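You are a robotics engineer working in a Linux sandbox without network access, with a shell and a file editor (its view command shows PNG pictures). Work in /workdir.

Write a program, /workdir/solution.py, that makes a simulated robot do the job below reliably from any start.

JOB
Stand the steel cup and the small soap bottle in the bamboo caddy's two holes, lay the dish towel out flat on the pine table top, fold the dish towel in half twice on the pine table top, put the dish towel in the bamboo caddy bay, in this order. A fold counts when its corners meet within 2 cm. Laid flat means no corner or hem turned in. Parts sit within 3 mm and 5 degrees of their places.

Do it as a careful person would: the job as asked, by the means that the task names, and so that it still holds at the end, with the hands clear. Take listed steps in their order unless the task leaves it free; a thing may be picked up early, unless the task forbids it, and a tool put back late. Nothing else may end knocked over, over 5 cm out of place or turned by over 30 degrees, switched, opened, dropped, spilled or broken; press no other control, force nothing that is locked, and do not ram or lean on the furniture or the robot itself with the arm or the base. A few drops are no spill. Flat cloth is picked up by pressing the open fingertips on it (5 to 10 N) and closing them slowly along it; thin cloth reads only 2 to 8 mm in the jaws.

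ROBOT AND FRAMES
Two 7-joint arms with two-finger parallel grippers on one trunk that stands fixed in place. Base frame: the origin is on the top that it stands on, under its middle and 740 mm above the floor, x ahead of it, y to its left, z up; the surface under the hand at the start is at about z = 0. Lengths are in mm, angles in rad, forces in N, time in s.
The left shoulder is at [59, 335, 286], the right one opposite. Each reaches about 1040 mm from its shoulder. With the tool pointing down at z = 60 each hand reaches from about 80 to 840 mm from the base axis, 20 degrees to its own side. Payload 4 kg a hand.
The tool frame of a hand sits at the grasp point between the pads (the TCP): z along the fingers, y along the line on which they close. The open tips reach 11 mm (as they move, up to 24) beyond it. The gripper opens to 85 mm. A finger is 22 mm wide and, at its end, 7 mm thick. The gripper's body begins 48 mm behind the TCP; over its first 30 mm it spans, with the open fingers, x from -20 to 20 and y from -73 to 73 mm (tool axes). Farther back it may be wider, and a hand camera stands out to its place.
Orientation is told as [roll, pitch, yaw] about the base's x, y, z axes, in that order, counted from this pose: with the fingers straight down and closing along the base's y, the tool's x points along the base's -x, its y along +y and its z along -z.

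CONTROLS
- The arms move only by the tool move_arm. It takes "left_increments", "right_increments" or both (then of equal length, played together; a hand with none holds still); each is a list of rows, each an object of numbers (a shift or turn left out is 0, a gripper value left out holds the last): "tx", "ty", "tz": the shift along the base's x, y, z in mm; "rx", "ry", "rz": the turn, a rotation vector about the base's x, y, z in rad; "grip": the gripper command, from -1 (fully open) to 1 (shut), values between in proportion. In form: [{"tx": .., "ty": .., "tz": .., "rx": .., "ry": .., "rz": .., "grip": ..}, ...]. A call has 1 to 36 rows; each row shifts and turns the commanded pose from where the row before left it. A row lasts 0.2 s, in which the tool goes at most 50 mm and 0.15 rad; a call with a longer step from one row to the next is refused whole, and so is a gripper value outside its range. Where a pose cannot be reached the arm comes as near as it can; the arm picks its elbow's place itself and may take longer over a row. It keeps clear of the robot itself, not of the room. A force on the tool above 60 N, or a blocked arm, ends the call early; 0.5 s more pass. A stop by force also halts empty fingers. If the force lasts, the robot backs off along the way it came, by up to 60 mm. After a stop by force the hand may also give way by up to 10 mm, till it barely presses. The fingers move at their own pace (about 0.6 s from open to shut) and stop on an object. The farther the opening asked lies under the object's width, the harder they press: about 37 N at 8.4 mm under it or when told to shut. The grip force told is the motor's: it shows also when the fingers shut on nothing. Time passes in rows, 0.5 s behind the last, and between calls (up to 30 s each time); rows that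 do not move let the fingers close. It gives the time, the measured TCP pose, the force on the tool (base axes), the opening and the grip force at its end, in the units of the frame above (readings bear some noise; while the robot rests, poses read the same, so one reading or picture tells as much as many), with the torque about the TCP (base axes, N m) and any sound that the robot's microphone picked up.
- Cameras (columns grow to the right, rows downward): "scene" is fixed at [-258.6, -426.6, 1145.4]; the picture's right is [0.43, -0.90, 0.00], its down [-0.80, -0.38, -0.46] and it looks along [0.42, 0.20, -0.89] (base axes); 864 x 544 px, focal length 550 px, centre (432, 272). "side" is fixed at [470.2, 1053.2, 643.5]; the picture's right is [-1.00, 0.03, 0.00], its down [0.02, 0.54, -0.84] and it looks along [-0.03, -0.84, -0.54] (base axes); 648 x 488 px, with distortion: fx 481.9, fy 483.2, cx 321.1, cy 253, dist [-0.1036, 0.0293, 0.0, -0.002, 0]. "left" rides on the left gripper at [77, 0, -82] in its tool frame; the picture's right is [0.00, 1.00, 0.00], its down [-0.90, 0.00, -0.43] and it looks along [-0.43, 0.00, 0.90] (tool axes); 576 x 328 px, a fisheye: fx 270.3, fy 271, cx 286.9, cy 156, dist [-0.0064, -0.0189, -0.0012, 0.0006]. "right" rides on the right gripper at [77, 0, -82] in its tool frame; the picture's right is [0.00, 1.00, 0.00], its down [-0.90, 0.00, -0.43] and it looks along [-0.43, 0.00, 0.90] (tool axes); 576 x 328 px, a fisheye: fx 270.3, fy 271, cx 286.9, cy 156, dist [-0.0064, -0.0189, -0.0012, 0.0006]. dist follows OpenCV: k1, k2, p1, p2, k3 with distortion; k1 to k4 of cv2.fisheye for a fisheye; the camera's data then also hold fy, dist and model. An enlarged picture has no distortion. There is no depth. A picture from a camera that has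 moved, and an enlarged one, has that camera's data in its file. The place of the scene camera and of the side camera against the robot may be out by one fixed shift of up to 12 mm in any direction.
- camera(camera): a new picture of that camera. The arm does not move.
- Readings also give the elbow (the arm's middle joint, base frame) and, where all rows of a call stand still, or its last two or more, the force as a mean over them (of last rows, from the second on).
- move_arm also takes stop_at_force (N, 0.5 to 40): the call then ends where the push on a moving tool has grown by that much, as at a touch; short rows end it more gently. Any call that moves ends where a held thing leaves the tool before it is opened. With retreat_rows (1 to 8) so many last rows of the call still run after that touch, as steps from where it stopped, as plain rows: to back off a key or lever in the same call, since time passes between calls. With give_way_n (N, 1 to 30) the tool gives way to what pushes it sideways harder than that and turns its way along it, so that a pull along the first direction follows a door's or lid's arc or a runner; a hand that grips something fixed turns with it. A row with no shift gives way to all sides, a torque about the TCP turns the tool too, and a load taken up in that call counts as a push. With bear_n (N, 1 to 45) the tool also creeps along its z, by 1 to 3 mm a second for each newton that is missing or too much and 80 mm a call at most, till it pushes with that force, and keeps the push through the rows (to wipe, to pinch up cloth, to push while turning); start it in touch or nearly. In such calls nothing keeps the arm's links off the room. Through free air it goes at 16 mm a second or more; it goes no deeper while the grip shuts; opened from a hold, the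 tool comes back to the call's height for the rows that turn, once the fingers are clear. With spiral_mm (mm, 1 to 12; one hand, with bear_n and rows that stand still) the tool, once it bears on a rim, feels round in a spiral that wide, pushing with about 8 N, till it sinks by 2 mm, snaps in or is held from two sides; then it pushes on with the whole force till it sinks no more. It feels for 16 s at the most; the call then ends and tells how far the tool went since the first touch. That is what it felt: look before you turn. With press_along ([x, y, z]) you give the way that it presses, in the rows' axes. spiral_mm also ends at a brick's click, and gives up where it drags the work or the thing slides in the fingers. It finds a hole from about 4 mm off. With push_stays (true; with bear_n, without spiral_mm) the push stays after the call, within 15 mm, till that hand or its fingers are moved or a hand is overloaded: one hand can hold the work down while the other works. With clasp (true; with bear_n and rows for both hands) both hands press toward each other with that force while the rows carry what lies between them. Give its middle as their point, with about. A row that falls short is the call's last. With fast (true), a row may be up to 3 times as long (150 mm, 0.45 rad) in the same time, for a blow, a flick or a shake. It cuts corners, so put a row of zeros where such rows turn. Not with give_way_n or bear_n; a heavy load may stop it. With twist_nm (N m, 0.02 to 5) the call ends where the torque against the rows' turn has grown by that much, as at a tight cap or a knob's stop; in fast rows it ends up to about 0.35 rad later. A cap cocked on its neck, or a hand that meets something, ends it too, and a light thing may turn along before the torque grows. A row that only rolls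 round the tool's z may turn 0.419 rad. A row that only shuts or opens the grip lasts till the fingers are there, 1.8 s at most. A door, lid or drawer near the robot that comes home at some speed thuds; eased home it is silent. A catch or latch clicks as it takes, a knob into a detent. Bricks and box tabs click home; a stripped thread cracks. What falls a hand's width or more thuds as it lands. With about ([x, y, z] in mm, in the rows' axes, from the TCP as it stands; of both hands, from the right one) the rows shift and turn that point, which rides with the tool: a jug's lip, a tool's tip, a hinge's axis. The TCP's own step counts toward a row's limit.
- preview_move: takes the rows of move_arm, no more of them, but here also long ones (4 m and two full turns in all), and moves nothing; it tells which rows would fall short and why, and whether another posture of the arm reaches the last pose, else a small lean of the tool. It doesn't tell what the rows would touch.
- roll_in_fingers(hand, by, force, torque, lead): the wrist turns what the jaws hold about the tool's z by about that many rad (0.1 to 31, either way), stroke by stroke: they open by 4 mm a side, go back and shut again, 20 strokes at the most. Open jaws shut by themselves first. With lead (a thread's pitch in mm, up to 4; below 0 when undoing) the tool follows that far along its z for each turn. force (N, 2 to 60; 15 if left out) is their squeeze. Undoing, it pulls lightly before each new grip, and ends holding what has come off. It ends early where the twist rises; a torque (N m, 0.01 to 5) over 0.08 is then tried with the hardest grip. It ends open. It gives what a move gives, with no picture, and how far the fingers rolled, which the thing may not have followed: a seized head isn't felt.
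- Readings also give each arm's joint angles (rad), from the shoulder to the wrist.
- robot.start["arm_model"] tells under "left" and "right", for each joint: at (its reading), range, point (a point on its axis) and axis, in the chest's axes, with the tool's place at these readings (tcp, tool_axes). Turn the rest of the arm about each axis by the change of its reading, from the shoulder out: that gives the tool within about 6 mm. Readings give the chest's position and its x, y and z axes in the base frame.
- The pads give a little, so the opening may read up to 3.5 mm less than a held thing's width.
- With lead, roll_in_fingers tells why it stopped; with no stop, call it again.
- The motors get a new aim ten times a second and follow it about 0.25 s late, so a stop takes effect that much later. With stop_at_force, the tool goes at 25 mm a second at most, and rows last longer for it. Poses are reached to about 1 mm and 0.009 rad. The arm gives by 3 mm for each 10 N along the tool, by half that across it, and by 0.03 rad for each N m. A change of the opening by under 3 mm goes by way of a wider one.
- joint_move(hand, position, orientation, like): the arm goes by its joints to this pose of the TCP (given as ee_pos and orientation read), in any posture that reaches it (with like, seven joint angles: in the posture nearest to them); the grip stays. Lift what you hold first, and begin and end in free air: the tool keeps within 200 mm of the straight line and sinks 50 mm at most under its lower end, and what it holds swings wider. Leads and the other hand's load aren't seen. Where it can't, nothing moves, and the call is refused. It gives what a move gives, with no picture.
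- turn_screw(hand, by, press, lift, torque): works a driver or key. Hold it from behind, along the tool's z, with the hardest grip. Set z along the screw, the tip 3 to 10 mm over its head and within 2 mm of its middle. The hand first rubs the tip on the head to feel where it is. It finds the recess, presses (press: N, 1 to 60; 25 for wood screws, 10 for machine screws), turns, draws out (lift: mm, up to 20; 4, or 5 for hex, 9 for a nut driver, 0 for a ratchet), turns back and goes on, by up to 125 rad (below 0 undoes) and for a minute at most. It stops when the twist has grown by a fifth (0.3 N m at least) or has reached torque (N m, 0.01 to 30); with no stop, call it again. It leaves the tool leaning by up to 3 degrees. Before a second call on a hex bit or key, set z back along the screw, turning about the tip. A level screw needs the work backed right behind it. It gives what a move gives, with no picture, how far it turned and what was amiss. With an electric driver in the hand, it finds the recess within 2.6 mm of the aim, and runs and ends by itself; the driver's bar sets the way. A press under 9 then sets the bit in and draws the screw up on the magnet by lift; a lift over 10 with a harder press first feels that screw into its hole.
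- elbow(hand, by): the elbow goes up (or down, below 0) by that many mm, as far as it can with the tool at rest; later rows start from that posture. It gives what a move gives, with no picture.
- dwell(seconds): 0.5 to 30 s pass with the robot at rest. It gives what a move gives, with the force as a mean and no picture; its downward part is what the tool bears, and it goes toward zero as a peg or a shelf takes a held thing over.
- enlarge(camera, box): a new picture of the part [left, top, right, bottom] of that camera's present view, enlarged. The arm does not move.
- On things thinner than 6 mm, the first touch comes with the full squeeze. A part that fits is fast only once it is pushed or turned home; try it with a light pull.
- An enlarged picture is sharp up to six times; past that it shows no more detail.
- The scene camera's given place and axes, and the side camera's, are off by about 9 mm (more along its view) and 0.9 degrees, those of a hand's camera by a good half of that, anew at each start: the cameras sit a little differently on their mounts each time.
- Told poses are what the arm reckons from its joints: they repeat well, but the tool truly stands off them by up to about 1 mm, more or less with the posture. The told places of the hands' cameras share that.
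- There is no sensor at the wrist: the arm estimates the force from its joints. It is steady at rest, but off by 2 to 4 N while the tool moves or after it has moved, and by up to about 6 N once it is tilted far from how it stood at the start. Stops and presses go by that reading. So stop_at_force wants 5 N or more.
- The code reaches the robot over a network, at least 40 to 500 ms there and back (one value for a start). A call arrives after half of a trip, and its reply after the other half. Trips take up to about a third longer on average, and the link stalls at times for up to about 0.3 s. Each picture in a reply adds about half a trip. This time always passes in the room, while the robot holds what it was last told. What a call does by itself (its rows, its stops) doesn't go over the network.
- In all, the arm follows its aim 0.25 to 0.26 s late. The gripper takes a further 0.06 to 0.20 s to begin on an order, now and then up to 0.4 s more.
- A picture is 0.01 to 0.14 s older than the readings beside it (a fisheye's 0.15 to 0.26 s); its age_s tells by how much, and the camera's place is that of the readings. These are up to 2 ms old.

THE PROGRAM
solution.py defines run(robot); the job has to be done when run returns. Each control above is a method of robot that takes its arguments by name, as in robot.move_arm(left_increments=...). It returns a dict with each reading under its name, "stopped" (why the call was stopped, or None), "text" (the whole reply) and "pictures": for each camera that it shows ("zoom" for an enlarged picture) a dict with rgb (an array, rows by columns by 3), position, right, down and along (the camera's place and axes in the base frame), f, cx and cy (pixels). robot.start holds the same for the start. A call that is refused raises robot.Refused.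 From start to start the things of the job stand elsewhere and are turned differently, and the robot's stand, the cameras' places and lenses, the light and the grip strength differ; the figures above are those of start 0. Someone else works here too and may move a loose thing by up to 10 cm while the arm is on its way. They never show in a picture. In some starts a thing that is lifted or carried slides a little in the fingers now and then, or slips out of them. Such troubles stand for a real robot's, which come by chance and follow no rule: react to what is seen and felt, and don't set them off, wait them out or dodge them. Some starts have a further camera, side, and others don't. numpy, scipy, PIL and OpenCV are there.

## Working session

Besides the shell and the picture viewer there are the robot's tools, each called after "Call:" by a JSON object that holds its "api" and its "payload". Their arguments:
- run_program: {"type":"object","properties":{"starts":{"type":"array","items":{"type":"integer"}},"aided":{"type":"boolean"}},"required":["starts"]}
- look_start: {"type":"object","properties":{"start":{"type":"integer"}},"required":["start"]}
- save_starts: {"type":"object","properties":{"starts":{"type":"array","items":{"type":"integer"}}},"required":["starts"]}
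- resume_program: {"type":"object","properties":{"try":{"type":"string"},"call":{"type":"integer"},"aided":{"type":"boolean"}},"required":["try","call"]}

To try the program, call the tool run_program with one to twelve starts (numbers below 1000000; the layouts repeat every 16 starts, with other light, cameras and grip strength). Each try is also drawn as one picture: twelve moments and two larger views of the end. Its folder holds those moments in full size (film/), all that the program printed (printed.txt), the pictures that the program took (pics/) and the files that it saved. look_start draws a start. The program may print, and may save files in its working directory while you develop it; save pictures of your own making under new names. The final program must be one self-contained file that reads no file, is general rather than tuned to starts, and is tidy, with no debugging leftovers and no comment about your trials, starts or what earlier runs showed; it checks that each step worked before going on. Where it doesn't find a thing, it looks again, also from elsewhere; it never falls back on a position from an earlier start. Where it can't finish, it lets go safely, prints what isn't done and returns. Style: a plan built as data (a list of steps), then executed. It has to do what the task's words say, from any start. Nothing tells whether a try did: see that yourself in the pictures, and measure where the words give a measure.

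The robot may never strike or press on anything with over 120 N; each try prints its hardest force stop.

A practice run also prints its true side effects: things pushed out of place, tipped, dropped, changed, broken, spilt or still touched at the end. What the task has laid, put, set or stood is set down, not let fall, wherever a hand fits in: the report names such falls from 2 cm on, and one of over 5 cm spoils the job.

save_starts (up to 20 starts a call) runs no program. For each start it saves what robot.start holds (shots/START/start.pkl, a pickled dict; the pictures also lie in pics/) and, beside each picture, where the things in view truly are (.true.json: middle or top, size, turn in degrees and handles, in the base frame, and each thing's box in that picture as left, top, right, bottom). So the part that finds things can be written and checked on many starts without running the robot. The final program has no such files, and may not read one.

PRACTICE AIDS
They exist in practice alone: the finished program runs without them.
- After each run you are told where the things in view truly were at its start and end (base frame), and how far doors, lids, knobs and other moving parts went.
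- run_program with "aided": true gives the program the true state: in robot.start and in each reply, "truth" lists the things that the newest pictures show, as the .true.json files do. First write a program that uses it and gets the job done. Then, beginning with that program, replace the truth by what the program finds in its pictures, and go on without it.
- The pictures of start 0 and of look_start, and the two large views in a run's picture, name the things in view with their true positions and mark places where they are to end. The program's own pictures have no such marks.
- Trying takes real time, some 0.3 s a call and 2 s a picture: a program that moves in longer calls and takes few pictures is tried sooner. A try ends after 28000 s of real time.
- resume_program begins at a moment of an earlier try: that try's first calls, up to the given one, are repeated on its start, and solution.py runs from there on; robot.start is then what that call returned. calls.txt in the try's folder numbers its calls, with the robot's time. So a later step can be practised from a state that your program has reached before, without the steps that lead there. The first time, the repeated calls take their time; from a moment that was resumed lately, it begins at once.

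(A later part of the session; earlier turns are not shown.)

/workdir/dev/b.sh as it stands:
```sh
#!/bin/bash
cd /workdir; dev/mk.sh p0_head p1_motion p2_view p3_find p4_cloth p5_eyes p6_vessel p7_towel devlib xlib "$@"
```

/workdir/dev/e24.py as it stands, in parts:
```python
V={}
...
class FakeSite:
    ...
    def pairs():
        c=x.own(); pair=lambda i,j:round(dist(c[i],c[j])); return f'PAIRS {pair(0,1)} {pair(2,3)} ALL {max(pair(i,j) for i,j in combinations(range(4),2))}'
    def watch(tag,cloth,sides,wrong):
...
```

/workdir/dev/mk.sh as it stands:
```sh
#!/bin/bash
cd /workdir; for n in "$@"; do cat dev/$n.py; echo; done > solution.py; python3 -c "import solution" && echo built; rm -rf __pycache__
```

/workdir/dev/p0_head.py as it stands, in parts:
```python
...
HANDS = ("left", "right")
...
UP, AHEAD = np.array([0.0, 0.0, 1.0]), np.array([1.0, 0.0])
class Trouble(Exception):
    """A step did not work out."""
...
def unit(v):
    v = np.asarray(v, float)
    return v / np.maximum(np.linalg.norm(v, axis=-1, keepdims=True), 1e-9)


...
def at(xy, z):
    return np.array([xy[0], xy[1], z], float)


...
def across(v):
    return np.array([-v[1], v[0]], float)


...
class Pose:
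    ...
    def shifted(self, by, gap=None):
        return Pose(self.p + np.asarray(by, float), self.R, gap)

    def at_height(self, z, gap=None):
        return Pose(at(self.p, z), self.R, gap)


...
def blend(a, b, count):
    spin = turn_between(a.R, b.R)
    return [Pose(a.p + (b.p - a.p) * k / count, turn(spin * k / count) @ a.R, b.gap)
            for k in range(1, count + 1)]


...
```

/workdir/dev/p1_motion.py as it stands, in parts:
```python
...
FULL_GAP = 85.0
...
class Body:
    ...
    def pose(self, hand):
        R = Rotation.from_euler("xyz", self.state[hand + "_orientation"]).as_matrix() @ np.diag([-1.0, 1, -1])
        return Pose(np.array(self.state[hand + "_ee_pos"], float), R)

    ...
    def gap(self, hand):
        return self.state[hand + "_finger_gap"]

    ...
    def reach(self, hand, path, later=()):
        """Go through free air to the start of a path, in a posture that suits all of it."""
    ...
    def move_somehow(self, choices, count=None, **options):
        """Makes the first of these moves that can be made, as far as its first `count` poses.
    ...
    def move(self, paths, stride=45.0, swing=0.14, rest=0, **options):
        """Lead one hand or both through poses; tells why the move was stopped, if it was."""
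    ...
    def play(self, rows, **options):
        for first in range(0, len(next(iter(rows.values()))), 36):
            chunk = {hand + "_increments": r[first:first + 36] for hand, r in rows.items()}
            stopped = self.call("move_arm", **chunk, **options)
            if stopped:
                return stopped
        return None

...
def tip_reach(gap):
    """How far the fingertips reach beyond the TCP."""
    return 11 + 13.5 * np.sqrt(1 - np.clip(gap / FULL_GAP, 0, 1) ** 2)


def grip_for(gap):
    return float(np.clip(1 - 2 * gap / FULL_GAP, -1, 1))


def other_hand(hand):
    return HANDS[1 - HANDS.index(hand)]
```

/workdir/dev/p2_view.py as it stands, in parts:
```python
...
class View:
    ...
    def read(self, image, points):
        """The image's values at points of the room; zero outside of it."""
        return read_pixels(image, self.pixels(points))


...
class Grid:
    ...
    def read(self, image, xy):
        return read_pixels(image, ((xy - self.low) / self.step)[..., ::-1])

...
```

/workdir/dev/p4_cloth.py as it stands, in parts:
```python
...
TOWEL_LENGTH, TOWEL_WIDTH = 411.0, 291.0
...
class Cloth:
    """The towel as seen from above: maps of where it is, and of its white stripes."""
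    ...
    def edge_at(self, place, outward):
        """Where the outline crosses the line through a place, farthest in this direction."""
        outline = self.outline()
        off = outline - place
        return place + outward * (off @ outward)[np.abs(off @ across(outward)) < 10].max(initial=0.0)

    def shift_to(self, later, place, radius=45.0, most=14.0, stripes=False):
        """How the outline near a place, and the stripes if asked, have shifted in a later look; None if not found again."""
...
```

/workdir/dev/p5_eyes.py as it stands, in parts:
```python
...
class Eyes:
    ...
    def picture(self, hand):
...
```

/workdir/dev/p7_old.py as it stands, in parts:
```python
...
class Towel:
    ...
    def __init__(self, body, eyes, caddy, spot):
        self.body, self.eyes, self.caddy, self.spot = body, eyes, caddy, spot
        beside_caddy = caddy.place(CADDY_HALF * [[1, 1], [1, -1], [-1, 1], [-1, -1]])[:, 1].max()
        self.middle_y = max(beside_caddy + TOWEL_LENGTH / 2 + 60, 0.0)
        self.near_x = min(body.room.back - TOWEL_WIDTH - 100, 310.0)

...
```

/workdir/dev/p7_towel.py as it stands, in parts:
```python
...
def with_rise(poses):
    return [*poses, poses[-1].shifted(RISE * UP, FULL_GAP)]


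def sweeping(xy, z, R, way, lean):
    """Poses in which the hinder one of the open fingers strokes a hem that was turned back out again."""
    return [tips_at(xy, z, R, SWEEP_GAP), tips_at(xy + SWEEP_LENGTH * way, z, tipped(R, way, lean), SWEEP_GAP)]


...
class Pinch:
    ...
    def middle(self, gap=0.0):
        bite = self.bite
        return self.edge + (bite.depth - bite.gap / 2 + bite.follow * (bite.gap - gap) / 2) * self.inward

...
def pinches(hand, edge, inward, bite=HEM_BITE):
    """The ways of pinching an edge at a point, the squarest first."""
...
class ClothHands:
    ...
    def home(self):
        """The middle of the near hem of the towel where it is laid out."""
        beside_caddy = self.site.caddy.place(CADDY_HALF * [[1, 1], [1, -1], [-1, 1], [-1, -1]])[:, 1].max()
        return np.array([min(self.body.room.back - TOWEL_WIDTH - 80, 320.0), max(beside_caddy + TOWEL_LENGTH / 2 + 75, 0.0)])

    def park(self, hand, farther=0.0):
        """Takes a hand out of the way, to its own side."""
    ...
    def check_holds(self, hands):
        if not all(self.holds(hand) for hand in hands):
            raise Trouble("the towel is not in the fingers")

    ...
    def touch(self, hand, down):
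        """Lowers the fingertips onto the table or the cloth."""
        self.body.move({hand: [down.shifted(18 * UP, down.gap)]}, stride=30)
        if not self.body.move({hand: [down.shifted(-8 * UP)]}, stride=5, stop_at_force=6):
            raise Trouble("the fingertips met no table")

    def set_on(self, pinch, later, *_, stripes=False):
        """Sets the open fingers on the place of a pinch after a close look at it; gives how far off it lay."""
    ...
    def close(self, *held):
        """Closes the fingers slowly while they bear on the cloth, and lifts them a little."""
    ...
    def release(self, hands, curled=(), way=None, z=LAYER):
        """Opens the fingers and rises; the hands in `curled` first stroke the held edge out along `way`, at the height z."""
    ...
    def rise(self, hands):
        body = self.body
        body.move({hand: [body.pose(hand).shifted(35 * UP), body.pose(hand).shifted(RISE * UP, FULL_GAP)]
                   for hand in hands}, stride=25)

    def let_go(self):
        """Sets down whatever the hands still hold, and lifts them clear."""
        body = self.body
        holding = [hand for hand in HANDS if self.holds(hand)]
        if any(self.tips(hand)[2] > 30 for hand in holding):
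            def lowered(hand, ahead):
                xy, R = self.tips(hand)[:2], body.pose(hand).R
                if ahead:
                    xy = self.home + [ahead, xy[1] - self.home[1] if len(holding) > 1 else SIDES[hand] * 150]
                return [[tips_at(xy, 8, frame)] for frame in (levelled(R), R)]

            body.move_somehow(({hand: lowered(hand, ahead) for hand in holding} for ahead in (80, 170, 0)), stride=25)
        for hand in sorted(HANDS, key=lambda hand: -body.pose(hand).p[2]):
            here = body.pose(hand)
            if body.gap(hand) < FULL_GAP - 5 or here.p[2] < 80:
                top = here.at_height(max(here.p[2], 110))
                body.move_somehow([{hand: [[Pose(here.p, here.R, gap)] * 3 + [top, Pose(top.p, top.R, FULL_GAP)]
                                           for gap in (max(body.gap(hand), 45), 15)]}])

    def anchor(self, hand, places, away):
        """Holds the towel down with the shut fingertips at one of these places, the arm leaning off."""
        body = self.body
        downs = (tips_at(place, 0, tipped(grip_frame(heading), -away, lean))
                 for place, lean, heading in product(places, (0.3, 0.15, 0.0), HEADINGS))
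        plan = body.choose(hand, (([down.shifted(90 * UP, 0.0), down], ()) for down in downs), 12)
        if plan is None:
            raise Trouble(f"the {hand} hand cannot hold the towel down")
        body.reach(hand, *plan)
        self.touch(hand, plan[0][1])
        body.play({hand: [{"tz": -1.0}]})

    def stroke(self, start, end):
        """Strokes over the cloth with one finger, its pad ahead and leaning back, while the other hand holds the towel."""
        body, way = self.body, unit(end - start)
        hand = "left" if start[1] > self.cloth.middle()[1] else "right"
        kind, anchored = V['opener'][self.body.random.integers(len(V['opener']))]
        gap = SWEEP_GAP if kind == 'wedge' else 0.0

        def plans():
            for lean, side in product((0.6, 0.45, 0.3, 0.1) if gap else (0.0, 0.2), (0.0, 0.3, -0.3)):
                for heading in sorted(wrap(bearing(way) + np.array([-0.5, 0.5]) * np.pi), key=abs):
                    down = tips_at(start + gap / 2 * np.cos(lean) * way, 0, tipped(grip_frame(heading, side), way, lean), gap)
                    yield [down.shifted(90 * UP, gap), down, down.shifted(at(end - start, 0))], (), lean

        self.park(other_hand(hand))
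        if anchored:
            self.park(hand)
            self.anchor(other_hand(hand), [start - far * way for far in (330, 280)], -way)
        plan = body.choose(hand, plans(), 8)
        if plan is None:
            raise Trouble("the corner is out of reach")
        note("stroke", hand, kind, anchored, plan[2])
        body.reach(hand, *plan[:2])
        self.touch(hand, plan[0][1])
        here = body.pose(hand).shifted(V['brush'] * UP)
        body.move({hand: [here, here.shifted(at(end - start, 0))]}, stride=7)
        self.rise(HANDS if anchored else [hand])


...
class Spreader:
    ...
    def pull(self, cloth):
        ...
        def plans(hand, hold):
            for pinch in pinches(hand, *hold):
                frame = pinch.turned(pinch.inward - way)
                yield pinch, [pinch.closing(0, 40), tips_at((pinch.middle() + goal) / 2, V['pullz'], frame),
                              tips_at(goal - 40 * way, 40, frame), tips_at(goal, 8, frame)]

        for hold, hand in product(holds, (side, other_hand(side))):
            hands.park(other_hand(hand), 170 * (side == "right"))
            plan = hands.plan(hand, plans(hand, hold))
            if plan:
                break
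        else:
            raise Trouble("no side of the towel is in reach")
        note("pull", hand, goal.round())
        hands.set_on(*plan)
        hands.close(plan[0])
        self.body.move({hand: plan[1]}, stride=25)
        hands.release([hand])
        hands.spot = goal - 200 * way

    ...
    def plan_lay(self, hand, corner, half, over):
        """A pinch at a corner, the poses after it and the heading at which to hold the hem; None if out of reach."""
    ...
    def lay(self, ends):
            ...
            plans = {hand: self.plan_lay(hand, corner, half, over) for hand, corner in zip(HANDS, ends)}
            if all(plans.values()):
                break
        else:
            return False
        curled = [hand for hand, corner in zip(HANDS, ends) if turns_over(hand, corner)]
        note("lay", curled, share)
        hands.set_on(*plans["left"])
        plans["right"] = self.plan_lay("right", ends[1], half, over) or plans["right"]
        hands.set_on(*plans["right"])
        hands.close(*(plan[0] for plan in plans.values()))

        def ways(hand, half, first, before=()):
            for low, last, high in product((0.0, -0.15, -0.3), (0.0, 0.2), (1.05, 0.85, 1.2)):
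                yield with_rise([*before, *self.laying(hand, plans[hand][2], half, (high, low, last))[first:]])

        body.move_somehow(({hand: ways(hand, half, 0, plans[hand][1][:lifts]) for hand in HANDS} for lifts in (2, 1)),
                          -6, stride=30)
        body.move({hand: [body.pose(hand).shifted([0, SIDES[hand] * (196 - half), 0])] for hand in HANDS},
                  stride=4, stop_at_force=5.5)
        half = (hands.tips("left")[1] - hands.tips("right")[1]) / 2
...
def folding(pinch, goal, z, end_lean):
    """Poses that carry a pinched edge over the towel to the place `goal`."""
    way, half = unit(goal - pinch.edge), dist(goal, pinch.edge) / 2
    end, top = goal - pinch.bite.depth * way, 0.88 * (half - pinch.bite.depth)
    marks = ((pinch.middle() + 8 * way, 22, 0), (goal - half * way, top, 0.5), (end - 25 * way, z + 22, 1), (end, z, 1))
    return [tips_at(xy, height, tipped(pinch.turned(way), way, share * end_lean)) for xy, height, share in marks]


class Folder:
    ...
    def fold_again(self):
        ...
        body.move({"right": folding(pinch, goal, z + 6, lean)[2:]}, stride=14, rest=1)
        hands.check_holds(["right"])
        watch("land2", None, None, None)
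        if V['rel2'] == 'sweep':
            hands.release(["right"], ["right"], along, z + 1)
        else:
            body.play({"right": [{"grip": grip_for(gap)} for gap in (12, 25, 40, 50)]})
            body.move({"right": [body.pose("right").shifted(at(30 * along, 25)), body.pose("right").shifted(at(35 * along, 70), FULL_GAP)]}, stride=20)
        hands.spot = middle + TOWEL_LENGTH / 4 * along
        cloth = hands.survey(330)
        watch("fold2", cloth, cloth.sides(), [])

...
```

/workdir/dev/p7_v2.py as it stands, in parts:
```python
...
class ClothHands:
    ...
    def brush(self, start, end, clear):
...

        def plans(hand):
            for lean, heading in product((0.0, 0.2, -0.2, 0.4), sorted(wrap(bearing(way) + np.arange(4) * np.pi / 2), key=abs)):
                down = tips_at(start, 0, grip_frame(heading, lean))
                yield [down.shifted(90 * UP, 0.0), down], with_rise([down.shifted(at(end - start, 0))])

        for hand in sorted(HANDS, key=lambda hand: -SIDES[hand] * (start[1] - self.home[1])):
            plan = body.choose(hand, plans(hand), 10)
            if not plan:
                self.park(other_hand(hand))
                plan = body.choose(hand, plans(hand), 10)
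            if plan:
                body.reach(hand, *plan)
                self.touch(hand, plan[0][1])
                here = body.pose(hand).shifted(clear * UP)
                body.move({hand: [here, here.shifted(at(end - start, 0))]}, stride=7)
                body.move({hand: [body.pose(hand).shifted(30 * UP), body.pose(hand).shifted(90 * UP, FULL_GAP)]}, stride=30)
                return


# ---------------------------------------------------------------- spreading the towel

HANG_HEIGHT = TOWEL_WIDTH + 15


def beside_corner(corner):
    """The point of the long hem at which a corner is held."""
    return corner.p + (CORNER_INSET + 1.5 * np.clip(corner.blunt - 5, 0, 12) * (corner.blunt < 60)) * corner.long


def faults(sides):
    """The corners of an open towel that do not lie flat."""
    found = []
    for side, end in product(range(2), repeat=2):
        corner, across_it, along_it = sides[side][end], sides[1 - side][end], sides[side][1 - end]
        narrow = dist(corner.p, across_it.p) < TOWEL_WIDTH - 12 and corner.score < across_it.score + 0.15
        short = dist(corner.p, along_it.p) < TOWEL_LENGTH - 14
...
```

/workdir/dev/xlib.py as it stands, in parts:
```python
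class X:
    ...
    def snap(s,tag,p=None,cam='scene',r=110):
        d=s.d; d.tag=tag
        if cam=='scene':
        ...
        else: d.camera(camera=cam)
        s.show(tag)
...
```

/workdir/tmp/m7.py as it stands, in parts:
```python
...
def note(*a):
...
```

```bash
cd /workdir; cat dev/devlib.py dev/xlib.py dev/e24.py dev/mock.py tmp/m7.py tmp/n.sh
```

```text
import pickle, time
SQ=[124,0,452,328]
class Dev:
    """wraps robot: keeps truth and logs"""
    def __init__(s,robot):
        s.r=robot; s.start=robot.start; s.Refused=robot.Refused; s.th={}; s.shots=[]; s.log=[]; s.tag=''; s.t=0; s.last=robot.start
        s.note(robot.start)
    def note(s,res):
        for t in res.get('truth') or []: s.th[t['name']]=t
    def __getattr__(s,name):
        f=getattr(s.r,name)
        def g(**kw):
            res=f(**kw); s.note(res)
            if 'time_s' in res: s.t=res['time_s']; s.last=res
            s.log.append(dict(name=name,kw=kw,tag=s.tag,state={a:b for a,b in res.items() if a not in('pictures','arm_model')}))
            if name in('camera','enlarge'):
                for k,p in res['pictures'].items():
                    q=dict(p); q['rgb']=cv2.imencode('.png',np.ascontiguousarray(p['rgb']))[1]
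                    s.shots.append(dict(tag=s.tag,cam=kw['camera'],kind=name,pic=q,truth=res.get('truth'),t=s.t,
                        state={a:b for a,b in s.last.items() if a not in('pictures','text','truth','arm_model')}))
            return res
        return g
    def save(s):
        pickle.dump(s.shots,open('shots.pkl','wb')); pickle.dump(s.log,open('log.pkl','wb'))
def say(b,tag,hands=HANDS):
    r=b.state
    print(tag,'t',r['time_s'],(r['stopped'] or '')[:60],*[f"| {h[0]} {r[h+'_ee_pos']} F{r[h+'_wrist_force']} g{r[h+'_finger_gap']} q{np.round(r[h+'_joint angles'],1).tolist()}" for h in hands],flush=True)

def note(*a):
    with open('notes.txt','a') as f: print(*a,file=f)
class X:
    def __init__(s,robot):
        s.d=d=Dev(robot); s.b=b=Body(d)
        if 'pine table top' not in d.th or 'bamboo caddy' not in d.th or 'dish towel' not in d.th: d.camera(camera='scene'); d.shots.clear()
        s.T=T=np.array(d.th['pine table top']['top']); b.room=Room(T[0]+390,T[1]-610)
        s.C=T[:2]+[60,-320]; b.room.put('caddy',s.C,40,(168,103)); s.Y=max(T[1]+30,0); s.off={}
    def W(s): return s.d.th['dish towel']
    def own(s): return np.array(s.W()['own_corners'])
    def show(s,tag):
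        w=s.W(); c=s.own(); note(tag,int(s.d.t),'|'.join(' '.join(map(str,p)) for p in c.astype(int)),'o',w['lies_open'],'top',int(w['top_z']),'s',*np.linalg.norm(c-np.roll(c,-1,0),axis=1).round().astype(int).tolist())
    def look(s,h,xy,z,tag,headings=(0,0.5,-0.5,1,-1,1.5,-1.5),quiet=False):
        plans=[([Pose(at(xy,z)-grip_frame(hd,l)@[77,0,-82],grip_frame(hd,l),85)],()) for l in (0.44,0.2) for hd in headings]
        p=s.b.choose(h,plans)
        if p is None: raise Trouble('no look')
        s.b.reach(h,p[0]); s.b.move({h:p[0]},rest=1); s.d.tag=tag
        v=View(s.d.enlarge(camera=h,box=SQ)['pictures']['zoom'],gap=s.b.gap(h))
        if s.off.get(h) is None: s.off[h]=mount_offset(v)
        v.mount(s.off[h] if s.off[h] is not None else np.zeros(6))
        if not quiet: s.show(tag)
        return v
    def snap(s,tag,p=None,cam='scene',r=110):
        d=s.d; d.tag=tag
        if cam=='scene':
            pic=dict(rgb=np.zeros((2,2,3)),f=550,cx=432,cy=272,position=[-258.6,-426.6,1145.4],right=[.43,-.9,0],down=[-.8,-.38,-.46],along=[.42,.2,-.89])
            u=View(pic).pixels(np.array(s.W()['centre'] if p is None else p,float))
            u=np.clip(u,[r,r],[864-r,544-r]); d.enlarge(camera='scene',box=[int(u[0]-r),int(u[1]-r),int(u[0]+r),int(u[1]+r)])
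        else: d.camera(camera=cam)
        s.show(tag)
    def pinch_plans(s,h,p,headings,later,gap=40,leans=(0,0.25,-0.25,0.5)):
        for lean in leans:
            for hd in headings:
                R=grip_frame(hd,lean); tip=R@[-np.sign(lean)*8,0,23]
                for lt in later(hd):
                    yield ([Pose(at(p,80)-tip,R,gap),Pose(at(p,0)-tip,R)],[Pose(at(p,60)-tip,R,0)]+lt,hd,lean)
    def pinch(s,h,plan,gap=40,force=7,say=True):
        b=s.b; path,later=plan[:2]; b.reach(h,path,later); low=path[1]
        b.move({h:[low.shifted([0,0,16])]}); b.move({h:[low.shifted([0,0,-8])]},stride=5,stop_at_force=6)
        b.play({h:[{'grip':grip_for(x)} for x in np.linspace(gap-4,0,8)]+[{'grip':1}]*2},bear_n=force,press_along=[0,0,-1])
        if say: print('pinch',h,np.round(plan[2:],2).tolist(),b.pose(h).p.tolist(),'gap',b.gap(h),flush=True)

def closeup(x,h,P,tag,heads,elev=1.0,far=170,half=45):
    """camera looks at P from the elevation elev, travelling along one of the headings"""
    b=x.b; P=np.array(P,float)
    def poses():
        for hd in heads:
            ray=at(toward(hd)*np.cos(elev),-np.sin(elev)); R=grip_frame(hd,CAMERA_TILT-0.25+np.pi/2-elev)
            yield Pose(P-far*ray-R@CAMERA_PLACE,R,85)
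    if not b.go_to_any(h,poses()): note('no closeup',tag); return
    po=b.pose(h); loc=CAMERA_AXES@(po.R.T@(P-po.p)-CAMERA_PLACE); u=np.array([287,156])+270*loc[:2]/loc[2]; r=270*half/far
    x.d.tag=tag; x.d.enlarge(camera=h,box=[int(u[0]-r),max(int(u[1]-r),0),int(u[0]+r),max(int(u[1]-r),0)+int(2*r)]); x.show(tag); x.d.tag='w'
def side(x,P,tag,half=50,cam='side'):
    d=x.d
    if cam not in x.off: d.tag='cam'; x.off[cam]=View(d.camera(camera=cam)['pictures'][cam]); d.shots.pop()
    v=x.off[cam]; P=np.array(P() if callable(P) else P,float); u=v.pixels(P); r=v.focal[0]*half/dist(P,v.position)
    d.tag=tag; d.enlarge(camera=cam,box=[int(u[0]-r),int(u[1]-r),int(u[0]-r)+int(2*r),int(u[1]-r)+int(2*r)]); x.show(tag); d.tag='w'
def press_plan(t,h,P,heading,gap=0.,moves=()):
    def ps():
        for lean in (0,0.25,0.5,-0.25):
            for hd in sorted(wrap(heading+np.array([0,np.pi])),key=abs):
                dn=tips_at(P,0,grip_frame(hd,lean),gap); yield [dn.shifted(90*UP,gap),dn],[dn.shifted(at(m,0)) for m in moves]
    pl=t.body.choose(h,ps(),10)
    if pl is None: raise Trouble('no press plan')
    t.body.reach(h,*pl); return pl[0][1]
def touch(b,h,dn):
    b.move({h:[dn.shifted(16*UP,dn.gap)]},stride=30); b.move({h:[dn.shifted(-8*UP)]},stride=5,stop_at_force=6)
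def drag(b,h,moves,force,step=6,spin=0):
    rows=[{'tx':0}]*2
    for m in moves:
        n=max(int(np.linalg.norm(m[:2])/step),int(abs(m[2])/.12) if len(m)>2 else 0,1); rows+=[{'tx':m[0]/n,'ty':m[1]/n,'rz':(m[2] if len(m)>2 else 0)/n}]*n
    return b.play({h:rows},bear_n=force,press_along=[0,0,-1])
def far_near(x):
    c=x.own()[:,:2]; far,near=((1,2),(0,3)) if c[1,0]+c[2,0]>c[0,0]+c[3,0] else ((0,3),(1,2))
    if c[far[0],1]<c[far[1],1]: far,near=far[::-1],near[::-1]
    return far,near
def hand_pics(x,tag,box=(187,40,387,240)):
    x.d.tag=tag
    for h in HANDS: x.d.enlarge(camera=h,box=list(box))
    x.show(tag); x.d.tag='w'
V={}
class Late(Exception): pass
class FakeSite:
    def __init__(s,x):
        s.body=x.b; s.eyes=Eyes(x.b); s.caddy=Caddy(x.C,0.)
        for v in (CUP,BOTTLE): x.b.room.put(v.name,s.caddy.place(v.hole),6+v.height,rounding=v.radius)
        for hand,chain in x.b.chains.items(): x.b.room.put(hand+' pillar',chain.points[1],chain.points[1,2]+55,rounding=50)
def make_watch(x):
    n=[0]
    def pairs():
        c=x.own(); pair=lambda i,j:round(dist(c[i],c[j])); return f'PAIRS {pair(0,1)} {pair(2,3)} ALL {max(pair(i,j) for i,j in combinations(range(4),2))}'
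    def watch(tag,cloth,sides,wrong):
        if cloth is None:
            x.snap(tag,p=x.b.pose('right').p*[1,1,.5] if tag!='hang1' else (400,x.b.pose('right').p[1]+190,80),r=75 if tag!='hang1' else 120); note('   '+pairs(),x.b.gap('right')); x.d.tag='w'; return
        n[0]+=1; x.d.shots[-1]['tag']=t=f'{tag}{n[0]}' if tag=='spread' else tag; x.show(f'== {t} call {len(x.d.log)}'); c=x.own(); out=[]
        for s in sides:
            for k in s:
                i=np.argmin(np.linalg.norm(c[:,:2]-k.p,axis=1)); d=c[i,:2]-k.p
                out.append(f"{'*' if any(k is w for w in wrong) else ' '}c{i} b{k.blunt:.0f} s{k.score:.2f} d({d@k.long:.0f},{d@k.short:.0f},z{c[i,2]:.0f})")
        P=np.array([[k.p for k in s] for s in sides]); A=cloth.area/TOWEL_LENGTH/TOWEL_WIDTH
        if tag=='spread':
            if A>.8: note(f'   A{A:.3f} L',np.linalg.norm(P[:,0]-P[:,1],axis=1).round(),'W',np.linalg.norm(P[0]-P[1],axis=1).round(),'|'.join(out))
            if x.d.t>V.get('cap',1e9): raise Late(A)
        else: note(f'   A{A:.3f} box',np.round(cloth.box()[1:3]),pairs())
    return watch
def setup(robot):
    global watch,truth_end
    x=X(robot); d=x.d
    if 'rgb' not in d.start.get('pictures',{}).get('left',{}): d.start=dict(d.start,pictures={'left':{'rgb':np.zeros((328,576,3))}})
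    truth_end=lambda p:(lambda c:c[np.argsort(c[:,1])[:2]].mean(0))(x.own()[:,:2])
    watch=make_watch(x); x.rng=x.b.random=np.random.default_rng(int(abs(sum(x.W()['centre']))*10+abs(robot.start['left_ee_pos'][0])*10)); return x,ClothHands(FakeSite(x))
def variants(x):
    ch=lambda *a:a[x.rng.integers(len(a))]
    V.update(rounds=14,cap=360,pull=400,pullz=ch(90,160),sweep=ch(2.0,3.0),brush=1.2,opener=[('shut',0),('wedge',0),('wedge',1),('wedge',1)],inset1=ch(14,22),inset2=ch(55,70),
             bite2=ch((36,48,0,0),(42,50,1.5,0),(42,50,1.5,.5)),stowz=10,bite3=ch((48,56,3,1),(60,68,3,1),(50,60,3,.4)))
    V['rel2'],V['lean2']=ch(('sweep',(0.,.2)),('lift',(-.6,-.3,0.)))
def run(robot):
    x,hands=setup(robot); variants(x); note({k:v for k,v in V.items() if k in('pullz','sweep','inset1','inset2','bite2','bite3','rel2')})
    try:
        try: Spreader(hands).spread()
        except Late as e:
            if e.args[0]<.93: raise Trouble('late')
        f=Folder(hands); f.fold_once(); f.fold_again(); f.stow()
    except Trouble as e: print('TROUBLE',e); note('END',e)
    finally: x.d.save()
import sys; sys.path.insert(0,'/workdir/dev')
from data import *
exec(open('/workdir/solution.py').read())
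class Mock:
    class Refused(Exception): pass
    def __init__(s,i):
        s.start,s.th=start(i); s.start=dict(s.start,truth=list(s.th.values())); s.s={k:v for k,v in s.start.items() if k not in('pictures',)}; s.t=0; s.swings=0
        s.ch={h:Chain(s.start['arm_model'][h],np.array(s.start['chest position'])) for h in HANDS}
        for h in HANDS: s.put(h,np.array([s.s[h+'_joint angles']]))
    def put(s,h,q):
        _,_,p,R=s.ch[h].forward(q); s.s[h+'_joint angles']=q[0].tolist(); s.s[h+'_ee_pos']=p[0].tolist(); s.s[h+'_orientation']=Rotation.from_matrix(R[0]@np.diag([-1.,1,-1])).as_euler('xyz').tolist()
    def out(s,stopped=None): s.s['stopped']=stopped; s.s['time_s']=round(s.t,1); return dict(s.s)
    def move_arm(s,**kw):
        st=None
        for h in HANDS:
            rows=kw.get(h+'_increments') or []; assert len(rows)<=36; q=np.array([s.s[h+'_joint angles']]); _,_,p,R=s.ch[h].forward(q); p,R=p[0],R[0]
            for r in rows:
                d=np.array([r.get(k,0) for k in('tx','ty','tz','rx','ry','rz')]); assert np.linalg.norm(d[:3])<=50*(3 if kw.get('fast') else 1) and np.linalg.norm(d[3:])<=.15*(3 if kw.get('fast') else 1),d
                p=p+d[:3]; R=turn(d[3:])@R; q,_=s.ch[h].solve(q,Pose(p,R),3)
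                if 'grip' in r: s.s[h+'_finger_gap']=max((1-r['grip'])/2*85,2.0)
                if kw.get('stop_at_force') and p[2]+tip_reach(s.s[h+'_finger_gap'])*R[2,2]<0: st='force'; break
            s.put(h,q)
        s.t+=0.2*max(len(kw.get(h+'_increments') or []) for h in HANDS)+0.8
        return s.out(st)
    def joint_move(s,hand,position,orientation,like): s.put(hand,np.array([like])); s.t+=4; s.swings+=1; return s.out()
    def enlarge(s,**kw): return dict(pictures={'zoom':dict(rgb=np.zeros((4,4,3),np.uint8),f=1,cx=0,cy=0,position=[0,0,0],right=[1,0,0],down=[0,1,0],along=[0,0,1])})
    camera=enlarge
def why(b,hand,path,later=()):
    ch=b.chains[hand]; q=ch.postures(path[0])
    if not len(q): print('  no posture'); return
    m=b.rate(hand,q,path,later); k=np.argmax(m); poses=densify([*path,*later]); tr,miss=ch.follow(q[k:k+1],poses); tr=tr[:,0]; g=b.gaps(hand,poses)
    mid,r=ch.balls(tr,g); room=b.room.clearance(mid,r); i=np.argmin(room)
    per=[b.room.clearance(np.concatenate([mid[i:i+1,[j]*5]],1),r[[j]*5])[0] if j<len(r)-4 else 99 for j in range(len(r))]
    sl=ch.slack(tr); j=np.argmin(sl); jj=np.argmin(np.minimum(tr[j]-ch.low,ch.high-tr[j])-JOINT_MARGINS)
    print(f'  {hand} merit {m[k]:.0f} miss {miss[0]:.1f} room {room[i]:.0f} at {poses[i].p.round()} ball {np.argmin(per)} {mid[i,np.argmin(per)].round()} slack {600*sl[j]:.0f} j{jj+1} at {poses[j].p.round()} mast {ball_gap(mid,r,MAST_BALLS[:,:3],MAST_BALLS[:,3]).min()-10:.0f} other {ball_gap(mid,r,*b.balls(other_hand(hand)))[:len(densify(path))].min()-10:.0f} q0 {q[k].round(1)}')
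_choose=Body.choose
def choose(s,hand,plans,enough=20.):
    plans=list(plans); p=_choose(s,hand,plans,enough)
    if p is None:
        ms=[s.best_posture(hand,*pl[:2])[0] for pl in plans]; print()
        for k in np.argsort(ms)[::-1][:2]: why(s,hand,*plans[k][:2])
    return p
Body.choose=choose
exec(open('/workdir/dev/mock.py').read())
import time
ST={}
def fake(self,views,room,z=2.):
    self.grid=g=Grid((60,room.right),(room.back+12,room.right+1260),1.5); off=g.xy-ST['mid']; u=off@toward(ST['a']); v=off@across(toward(ST['a']))
    self.mask=(abs(u)<ST['L']/2)&(abs(v)<ST['W']/2); self.area=self.mask.sum()*2.25; self.cover=self.mask.astype(np.float32); self.seen=np.ones_like(self.cover)
    self.white=(self.cover*(abs((v+ST['W']/2-21+29.5)%59-29.5)<7)).astype(np.float32)
Cloth.__init__=fake; Eyes.picture=lambda s,h:None
def note(*a):
    if VERB: print('  ',*a)
VERB=len(sys.argv)>2
_snag=Body.snag
def snag(s,h,p):
    r=_snag(s,h,p)
    if r and VERB:
        ch=s.chains[h]; tr=ch.follow(s.joints(h),p)[0][:,0]; mid,rad=ch.balls(tr,s.gaps(h,p)); fr=np.array([[s.room.clearance(np.repeat(m[None,j:j+1],5,1),rad[[j]*5],s.target)[0] for j in range(len(rad)-4)] for m in mid]); a,b=np.unravel_index(fr.argmin(),fr.shape)
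        print("     snag",r,p[-1].R[:,2].round(1),'ball',b,mid[a,b].round(),fr.min().round(),'mast',ball_gap(mid,rad,MAST_BALLS[:,:3],MAST_BALLS[:,3]).min().round(),tr[a].round(1))
    return r
Body.snag=snag
for i in eval(sys.argv[1]):
    m=Mock(i); x,hands=setup(m); watch=lambda *a:None
    variants(x); V['opener']=[('wedge',1)]; truth_end=lambda p:p; home=hands.home; S=Spreader(hands); F=Folder(hands); heap=np.array(x.W()['centre'][:2]); out=[]
    def st(mid,a,L,W): ST.update(mid=np.array(mid,float),a=a,L=L,W=W); hands.spot=ST['mid']; return hands.survey()
    def lay(k,*a): s=st(*a).sides(); assert S.lay(s[k]),'no plan'
    flat=(home+[145,0],np.pi/2,411,291)
    def brush():
        for s in st(*flat).sides():
            for c in s:
                w=unit(c.long+2*c.short); hands.stroke(c.p+62*w,c.p-30*w)
    steps=dict(pull=lambda:S.pull(st(heap,0.3,200,130)),lay1=lambda:lay(0,heap+[0,-150],np.pi/2+.45,350,240),lay2=lambda:lay(1,*flat),brush=brush,
        f1=lambda:(st(*flat),F.fold_once()),f2=lambda:(st(home+[130,0],np.pi/2,411,146),F.fold_again()),stow=lambda:(st(home+[130,-103],np.pi/2,206,146),F.stow()))
    for k,f in steps.items():
        t0,c0=m.t,time.process_time()
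        try: f(); out.append(f'{k} {m.t-t0:.0f}/{time.process_time()-c0:.0f}')
        except (Trouble,AssertionError) as e:
            out.append(f'{k} FAIL {e}')
            try: hands.let_go()
            except Trouble as e: out.append(f'letgo {e}')
    print(i,home,heap,' | '.join(out),flush=True)
#!/bin/bash
# brief notes: n.sh run starts...
r=$1; shift; for s in "$@"; do echo "## $s"; grep -v -E '^(gap|   A|taut|hang)' runs/${r}_start$s/notes.txt | sed -E 's/^== ([a-z0-9]+) call ([0-9]+) [0-9]+ .* o ([0-9.]+) .*/\n\1@\2 \3/; s/^take (.)[a-z]+ \[[^]]*\] /\1 /; s/spread/s/' | tr '\n' '~' | sed 's/~~/\n/g; s/~/; /g' | tr -s ' '; echo; done
```

```bash
cd /workdir; python3 - <<'E'
import re
p='dev/mock.py'; s=open(p).read()
s=s.replace("p[2]+tip_reach(s.s[h+'_finger_gap'])*R[2,2]<0","p[2]+tip_reach(s.s[h+'_finger_gap'])*R[2,2]-8*abs(R[2,0])-(s.s[h+'_finger_gap']/2+5)*abs(R[2,1])<0")
open(p,'w').write(s)
p='dev/p7_towel.py'; s=open(p).read()
s=s.replace("beside_caddy + TOWEL_LENGTH / 2 + 75","beside_caddy + TOWEL_LENGTH / 2 + 60")
s=s.replace('''        if plan is None:
            raise Trouble(f"the {hand} hand cannot hold the towel down")
        body.reach(hand, *plan)
        self.touch(hand, plan[0][1])
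        body.play({hand: [{"tz": -1.0}]})
''','''        if plan:
            body.reach(hand, *plan)
            self.touch(hand, plan[0][1])
            body.play({hand: [{"tz": -1.0}]})
        return plan is not None
''')
s=s.replace("self.anchor(other_hand(hand), [start - far * way for far in (330, 280)], -way)","anchored = self.anchor(other_hand(hand), [start - far * way for far in (330, 280, 230)], -way)")
s=s.replace('''        plans["right"] = self.plan_lay("right", ends[1], half, over) or plans["right"]
''','''        plans["right"] = self.plan_lay("right", ends[1], half, over)
        if not plans["right"]:
            hands.rise(["left"])
            return False
''')
old=s[s.index("        def plans():\n            for pinch, lean in product(pinches(\"right\", edge"):s.index("        hands.spot = middle + TOWEL_LENGTH / 4 * along")]
new='''        def plans(hand):
            for pinch, lean in product(pinches(hand, edge, along, bite), V['lean2']):
                path = folding(pinch, goal, z + 6, lean)
                yield pinch, [*path, *sweeping(goal - bite.depth * along, z, path[-1].R, along, lean)], lean

        for hand in HANDS[::-1] if middle[1] < 40 else HANDS:
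            hands.park(other_hand(hand))
            plan = hands.plan(hand, plans(hand))
            if plan:
                break
        else:
            raise Trouble("the towel's end is out of reach")
        pinch, _, lean = plan
        before = truth_end(goal)
        goal = goal + hands.set_on(*plan)
        hands.close(pinch)
        path = folding(pinch, goal, z + 6, lean)
        body.move({hand: path[:2]}, stride=16)
        V['hand'] = hand
        watch("top2", None, None, None)
        body.move({hand: blend(path[1], path[2], 2)[:1]}, stride=16, rest=2)
        shift = cloth.shift_to(Cloth([hands.eyes.picture(hand)], body.room), goal, 90, 30)
        true = truth_end(goal) - before
        note("slid", shift, true.round(), "lean", lean, body.gap(hand))
        goal = plan_goal = cloth.edge_at(middle + (V['inset2'] - width / 2) * across(along), along) + true
        body.move({hand: folding(pinch, goal, z + 6, lean)[2:]}, stride=14, rest=1)
        hands.check_holds([hand])
        watch("land2", None, None, None)
        V['hand'] = 'right'
        if V['rel2'] == 'sweep':
            hands.release([hand], [hand], along, z + 1)
        else:
            body.play({hand: [{"grip": grip_for(gap)} for gap in (12, 25, 40, 50)]})
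            body.move({hand: [body.pose(hand).shifted(at(30 * along, 25)), body.pose(hand).shifted(at(35 * along, 70), FULL_GAP)]}, stride=20)
'''
s=s.replace(old,new)
open(p,'w').write(s)
p='dev/e24.py'; s=open(p).read()
s=s.replace("x.snap(tag,p=x.b.pose('right').p*[1,1,.5] if","x.snap(tag,p=x.b.pose(V.get('hand','right')).p*[1,1,.5] if").replace("note('   '+pairs(),x.b.gap('right'))","note('   '+pairs(),x.b.gap(V.get('hand','right')))")
open(p,'w').write(s)
E
dev/b.sh e24; cd tmp; (python3 m7.py '[0,4,7]' > o1.txt 2>&1 &  python3 m7.py '[1,9,12]' > o2.txt 2>&1; wait); cut -c1-330 o1.txt o2.txt | grep -v '^$'
```

```text
built
0 [320.   23.5] [457. 392.] pull 51/1 | lay1 51/2 | lay2 62/2 | brush 148/3 | f1 47/1 | f2 FAIL the arms would meet | stow 53/1
  left merit -33 miss 0.1 room 2 at [601. 275. 114.] ball 7 [632. 189. 410.] slack -33 j4 at [329. 294. 325.] mast 238 other 267 q0 [-0.3  1.3 -1.4  1.2  1.3  1.8  0.3]
  left merit -33 miss 0.1 room 2 at [601. 275. 114.] ball 7 [632. 189. 410.] slack -33 j4 at [329. 294. 325.] mast 238 other 267 q0 [-0.3  1.3 -1.4  1.2  1.3  1.8  0.3]
  no posture
  no posture
4 [317.  123.5] [361. 504.] pull 35/1 | lay1 67/6 | lay2 69/8 | brush FAIL the right arm would touch something near [ 283. -105.  101.] | letgo the arms have no room to go on | f1 65/2 | f2 41/3 | stow 41/5
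  right merit -3 miss 0.0 room -3 at [ 538. -132.  331.] ball 3 [ 317. -421.  607.] slack 52 j6 at [440.  84. 325.] mast 196 other 20 q0 [ 0.2  1.2 -1.6  1.8  1.2  1.5  0. ]
  right merit -3 miss 0.0 room -3 at [ 538. -132.  331.] ball 3 [ 317. -421.  607.] slack 10 j4 at [ 247. -168.   24.] mast 180 other 20 q0 [ 0.2  1.2 -1.6  1.8  1.2  1.5  0. ]
  left merit -6 miss 1.6 room -6 at [425. 212. 187.] ball 3 [203. 516. 635.] slack -6 j4 at [337. 201. 270.] mast 128 other 368 q0 [ 2.5 -1.2  1.8  1.5  0.9  1.3  1.2]
  left merit -16 miss 2.1 room -16 at [481. 200. 131.] ball 3 [218. 162. 638.] slack 10 j4 at [357. 200. 327.] mast 128 other 152 q0 [0.7 0.9 0.3 1.3 0.2 1.2 0.9]
  left merit -16 miss 1.5 room -16 at [490. 199. 147.] ball 3 [205. 172. 648.] slack 36 j4 at [368. 194. 325.] mast 186 other 152 q0 [0.7 0.9 0.3 1.3 0.2 1.2 0.9]
  left merit -19 miss 3.4 room -14 at [335. 214.  41.] ball 3 [222. 148. 629.] slack 28 j4 at [393. 198. 289.] mast 186 other 382 q0 [ 2.3 -1.3  1.7  1.7  0.9  1.1  0.9]
7 [267.   23.5] [340. 351.] pull 36/1 | lay1 FAIL no plan | lay2 79/25 | brush 228/10 | f1 88/5 | f2 FAIL the arms would meet | stow 84/10
1 [320.   0.] [516. 309.] pull 39/1 | lay1 52/2 | lay2 60/2 | brush 143/3 | f1 45/1 | f2 41/1 | stow 40/1
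9 [317.   0.] [354. 263.] pull 57/1 | lay1 79/4 | lay2 78/3 | brush 165/5 | f1 83/2 | f2 65/2 | stow 48/2
  left merit -32 miss 3.3 room -2 at [308. 314.  33.] ball 3 [316. 361. 619.] slack -32 j4 at [337. 294. 325.] mast 61 other 494 q0 [-0.4  0.8 -0.1  1.4 -0.4  1.1 -1. ]
  left merit -32 miss 3.3 room 2 at [362. 314.  24.] ball 3 [290. 342. 638.] slack -32 j4 at [337. 294. 325.] mast 61 other 494 q0 [-0.4  0.8 -0.1  1.4 -0.4  1.1 -1. ]
  no posture
  no posture
12 [320.  123.5] [541. 448.] pull 31/1 | lay1 48/2 | lay2 47/9 | brush 107/2 | f1 50/1 | f2 30/2 | stow 48/1
```

```bash
cd /workdir; python3 - <<'E'
p='dev/p7_towel.py'; s=open(p).read()
s=s.replace('''                top = here.at_height(max(here.p[2], 110))
                body.move_somehow([{hand: [[Pose(here.p, here.R, gap)] * 3 + [top, Pose(top.p, top.R, FULL_GAP)]
                                           for gap in (max(body.gap(hand), 45), 15)]}])
''','''                tops = [here.at_height(max(here.p[2], z)).shifted(at(aside * unit(self.home + [140, 0] - here.p[:2]), 0))
                        for aside, z in product((0, 60), (110, 170))]
                body.move_somehow([{hand: [[Pose(here.p, here.R, gap)] * 3 + [top, Pose(top.p, top.R, FULL_GAP)]
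                                           for gap, top in product((max(body.gap(hand), 45), 15), tops)]}])
''')
s=s.replace("yield [down.shifted(90 * UP, gap), down, down.shifted(at(end - start, 0))], (), lean","yield [down.shifted(90 * UP, gap), *with_rise([down, down.shifted(at(end - start, 0))])], (), lean")
s=s.replace('''            hands.park(other_hand(hand))
            plan = hands.plan(hand, plans(hand))
            if plan:
                break
        else:
            raise Trouble("the towel's end is out of reach")''','''            hands.park(other_hand(hand), 130 * (hand == "right"))
            plan = hands.plan(hand, plans(hand))
            if plan:
                break
        else:
            raise Trouble("the towel's end is out of reach")''')
open(p,'w').write(s)
E
dev/b.sh e24; cd tmp; (python3 m7.py '[0,4]' > o1.txt 2>&1 &  python3 m7.py '[7,14]' > o2.txt 2>&1; wait); cut -c1-330 o1.txt o2.txt | grep -v '^ ' | grep -v '^$'
```

```text
built
0 [320.   23.5] [457. 392.] pull 51/2 | lay1 51/2 | lay2 62/2 | brush 163/3 | f1 50/1 | f2 40/2 | stow 39/1
4 [317.  123.5] [361. 504.] pull 35/1 | lay1 67/7 | lay2 69/9 | brush 129/5 | f1 80/4 | f2 37/3 | stow 41/5
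7 [267.   23.5] [340. 351.] pull 36/1 | lay1 FAIL no plan | lay2 79/23 | brush 212/10 | f1 96/3 | f2 47/4 | stow 54/8
14 [320.   73.5] [415. 440.] pull 27/1 | lay1 46/3 | lay2 55/10 | brush 127/3 | f1 56/2 | f2 29/2 | stow 40/1
```

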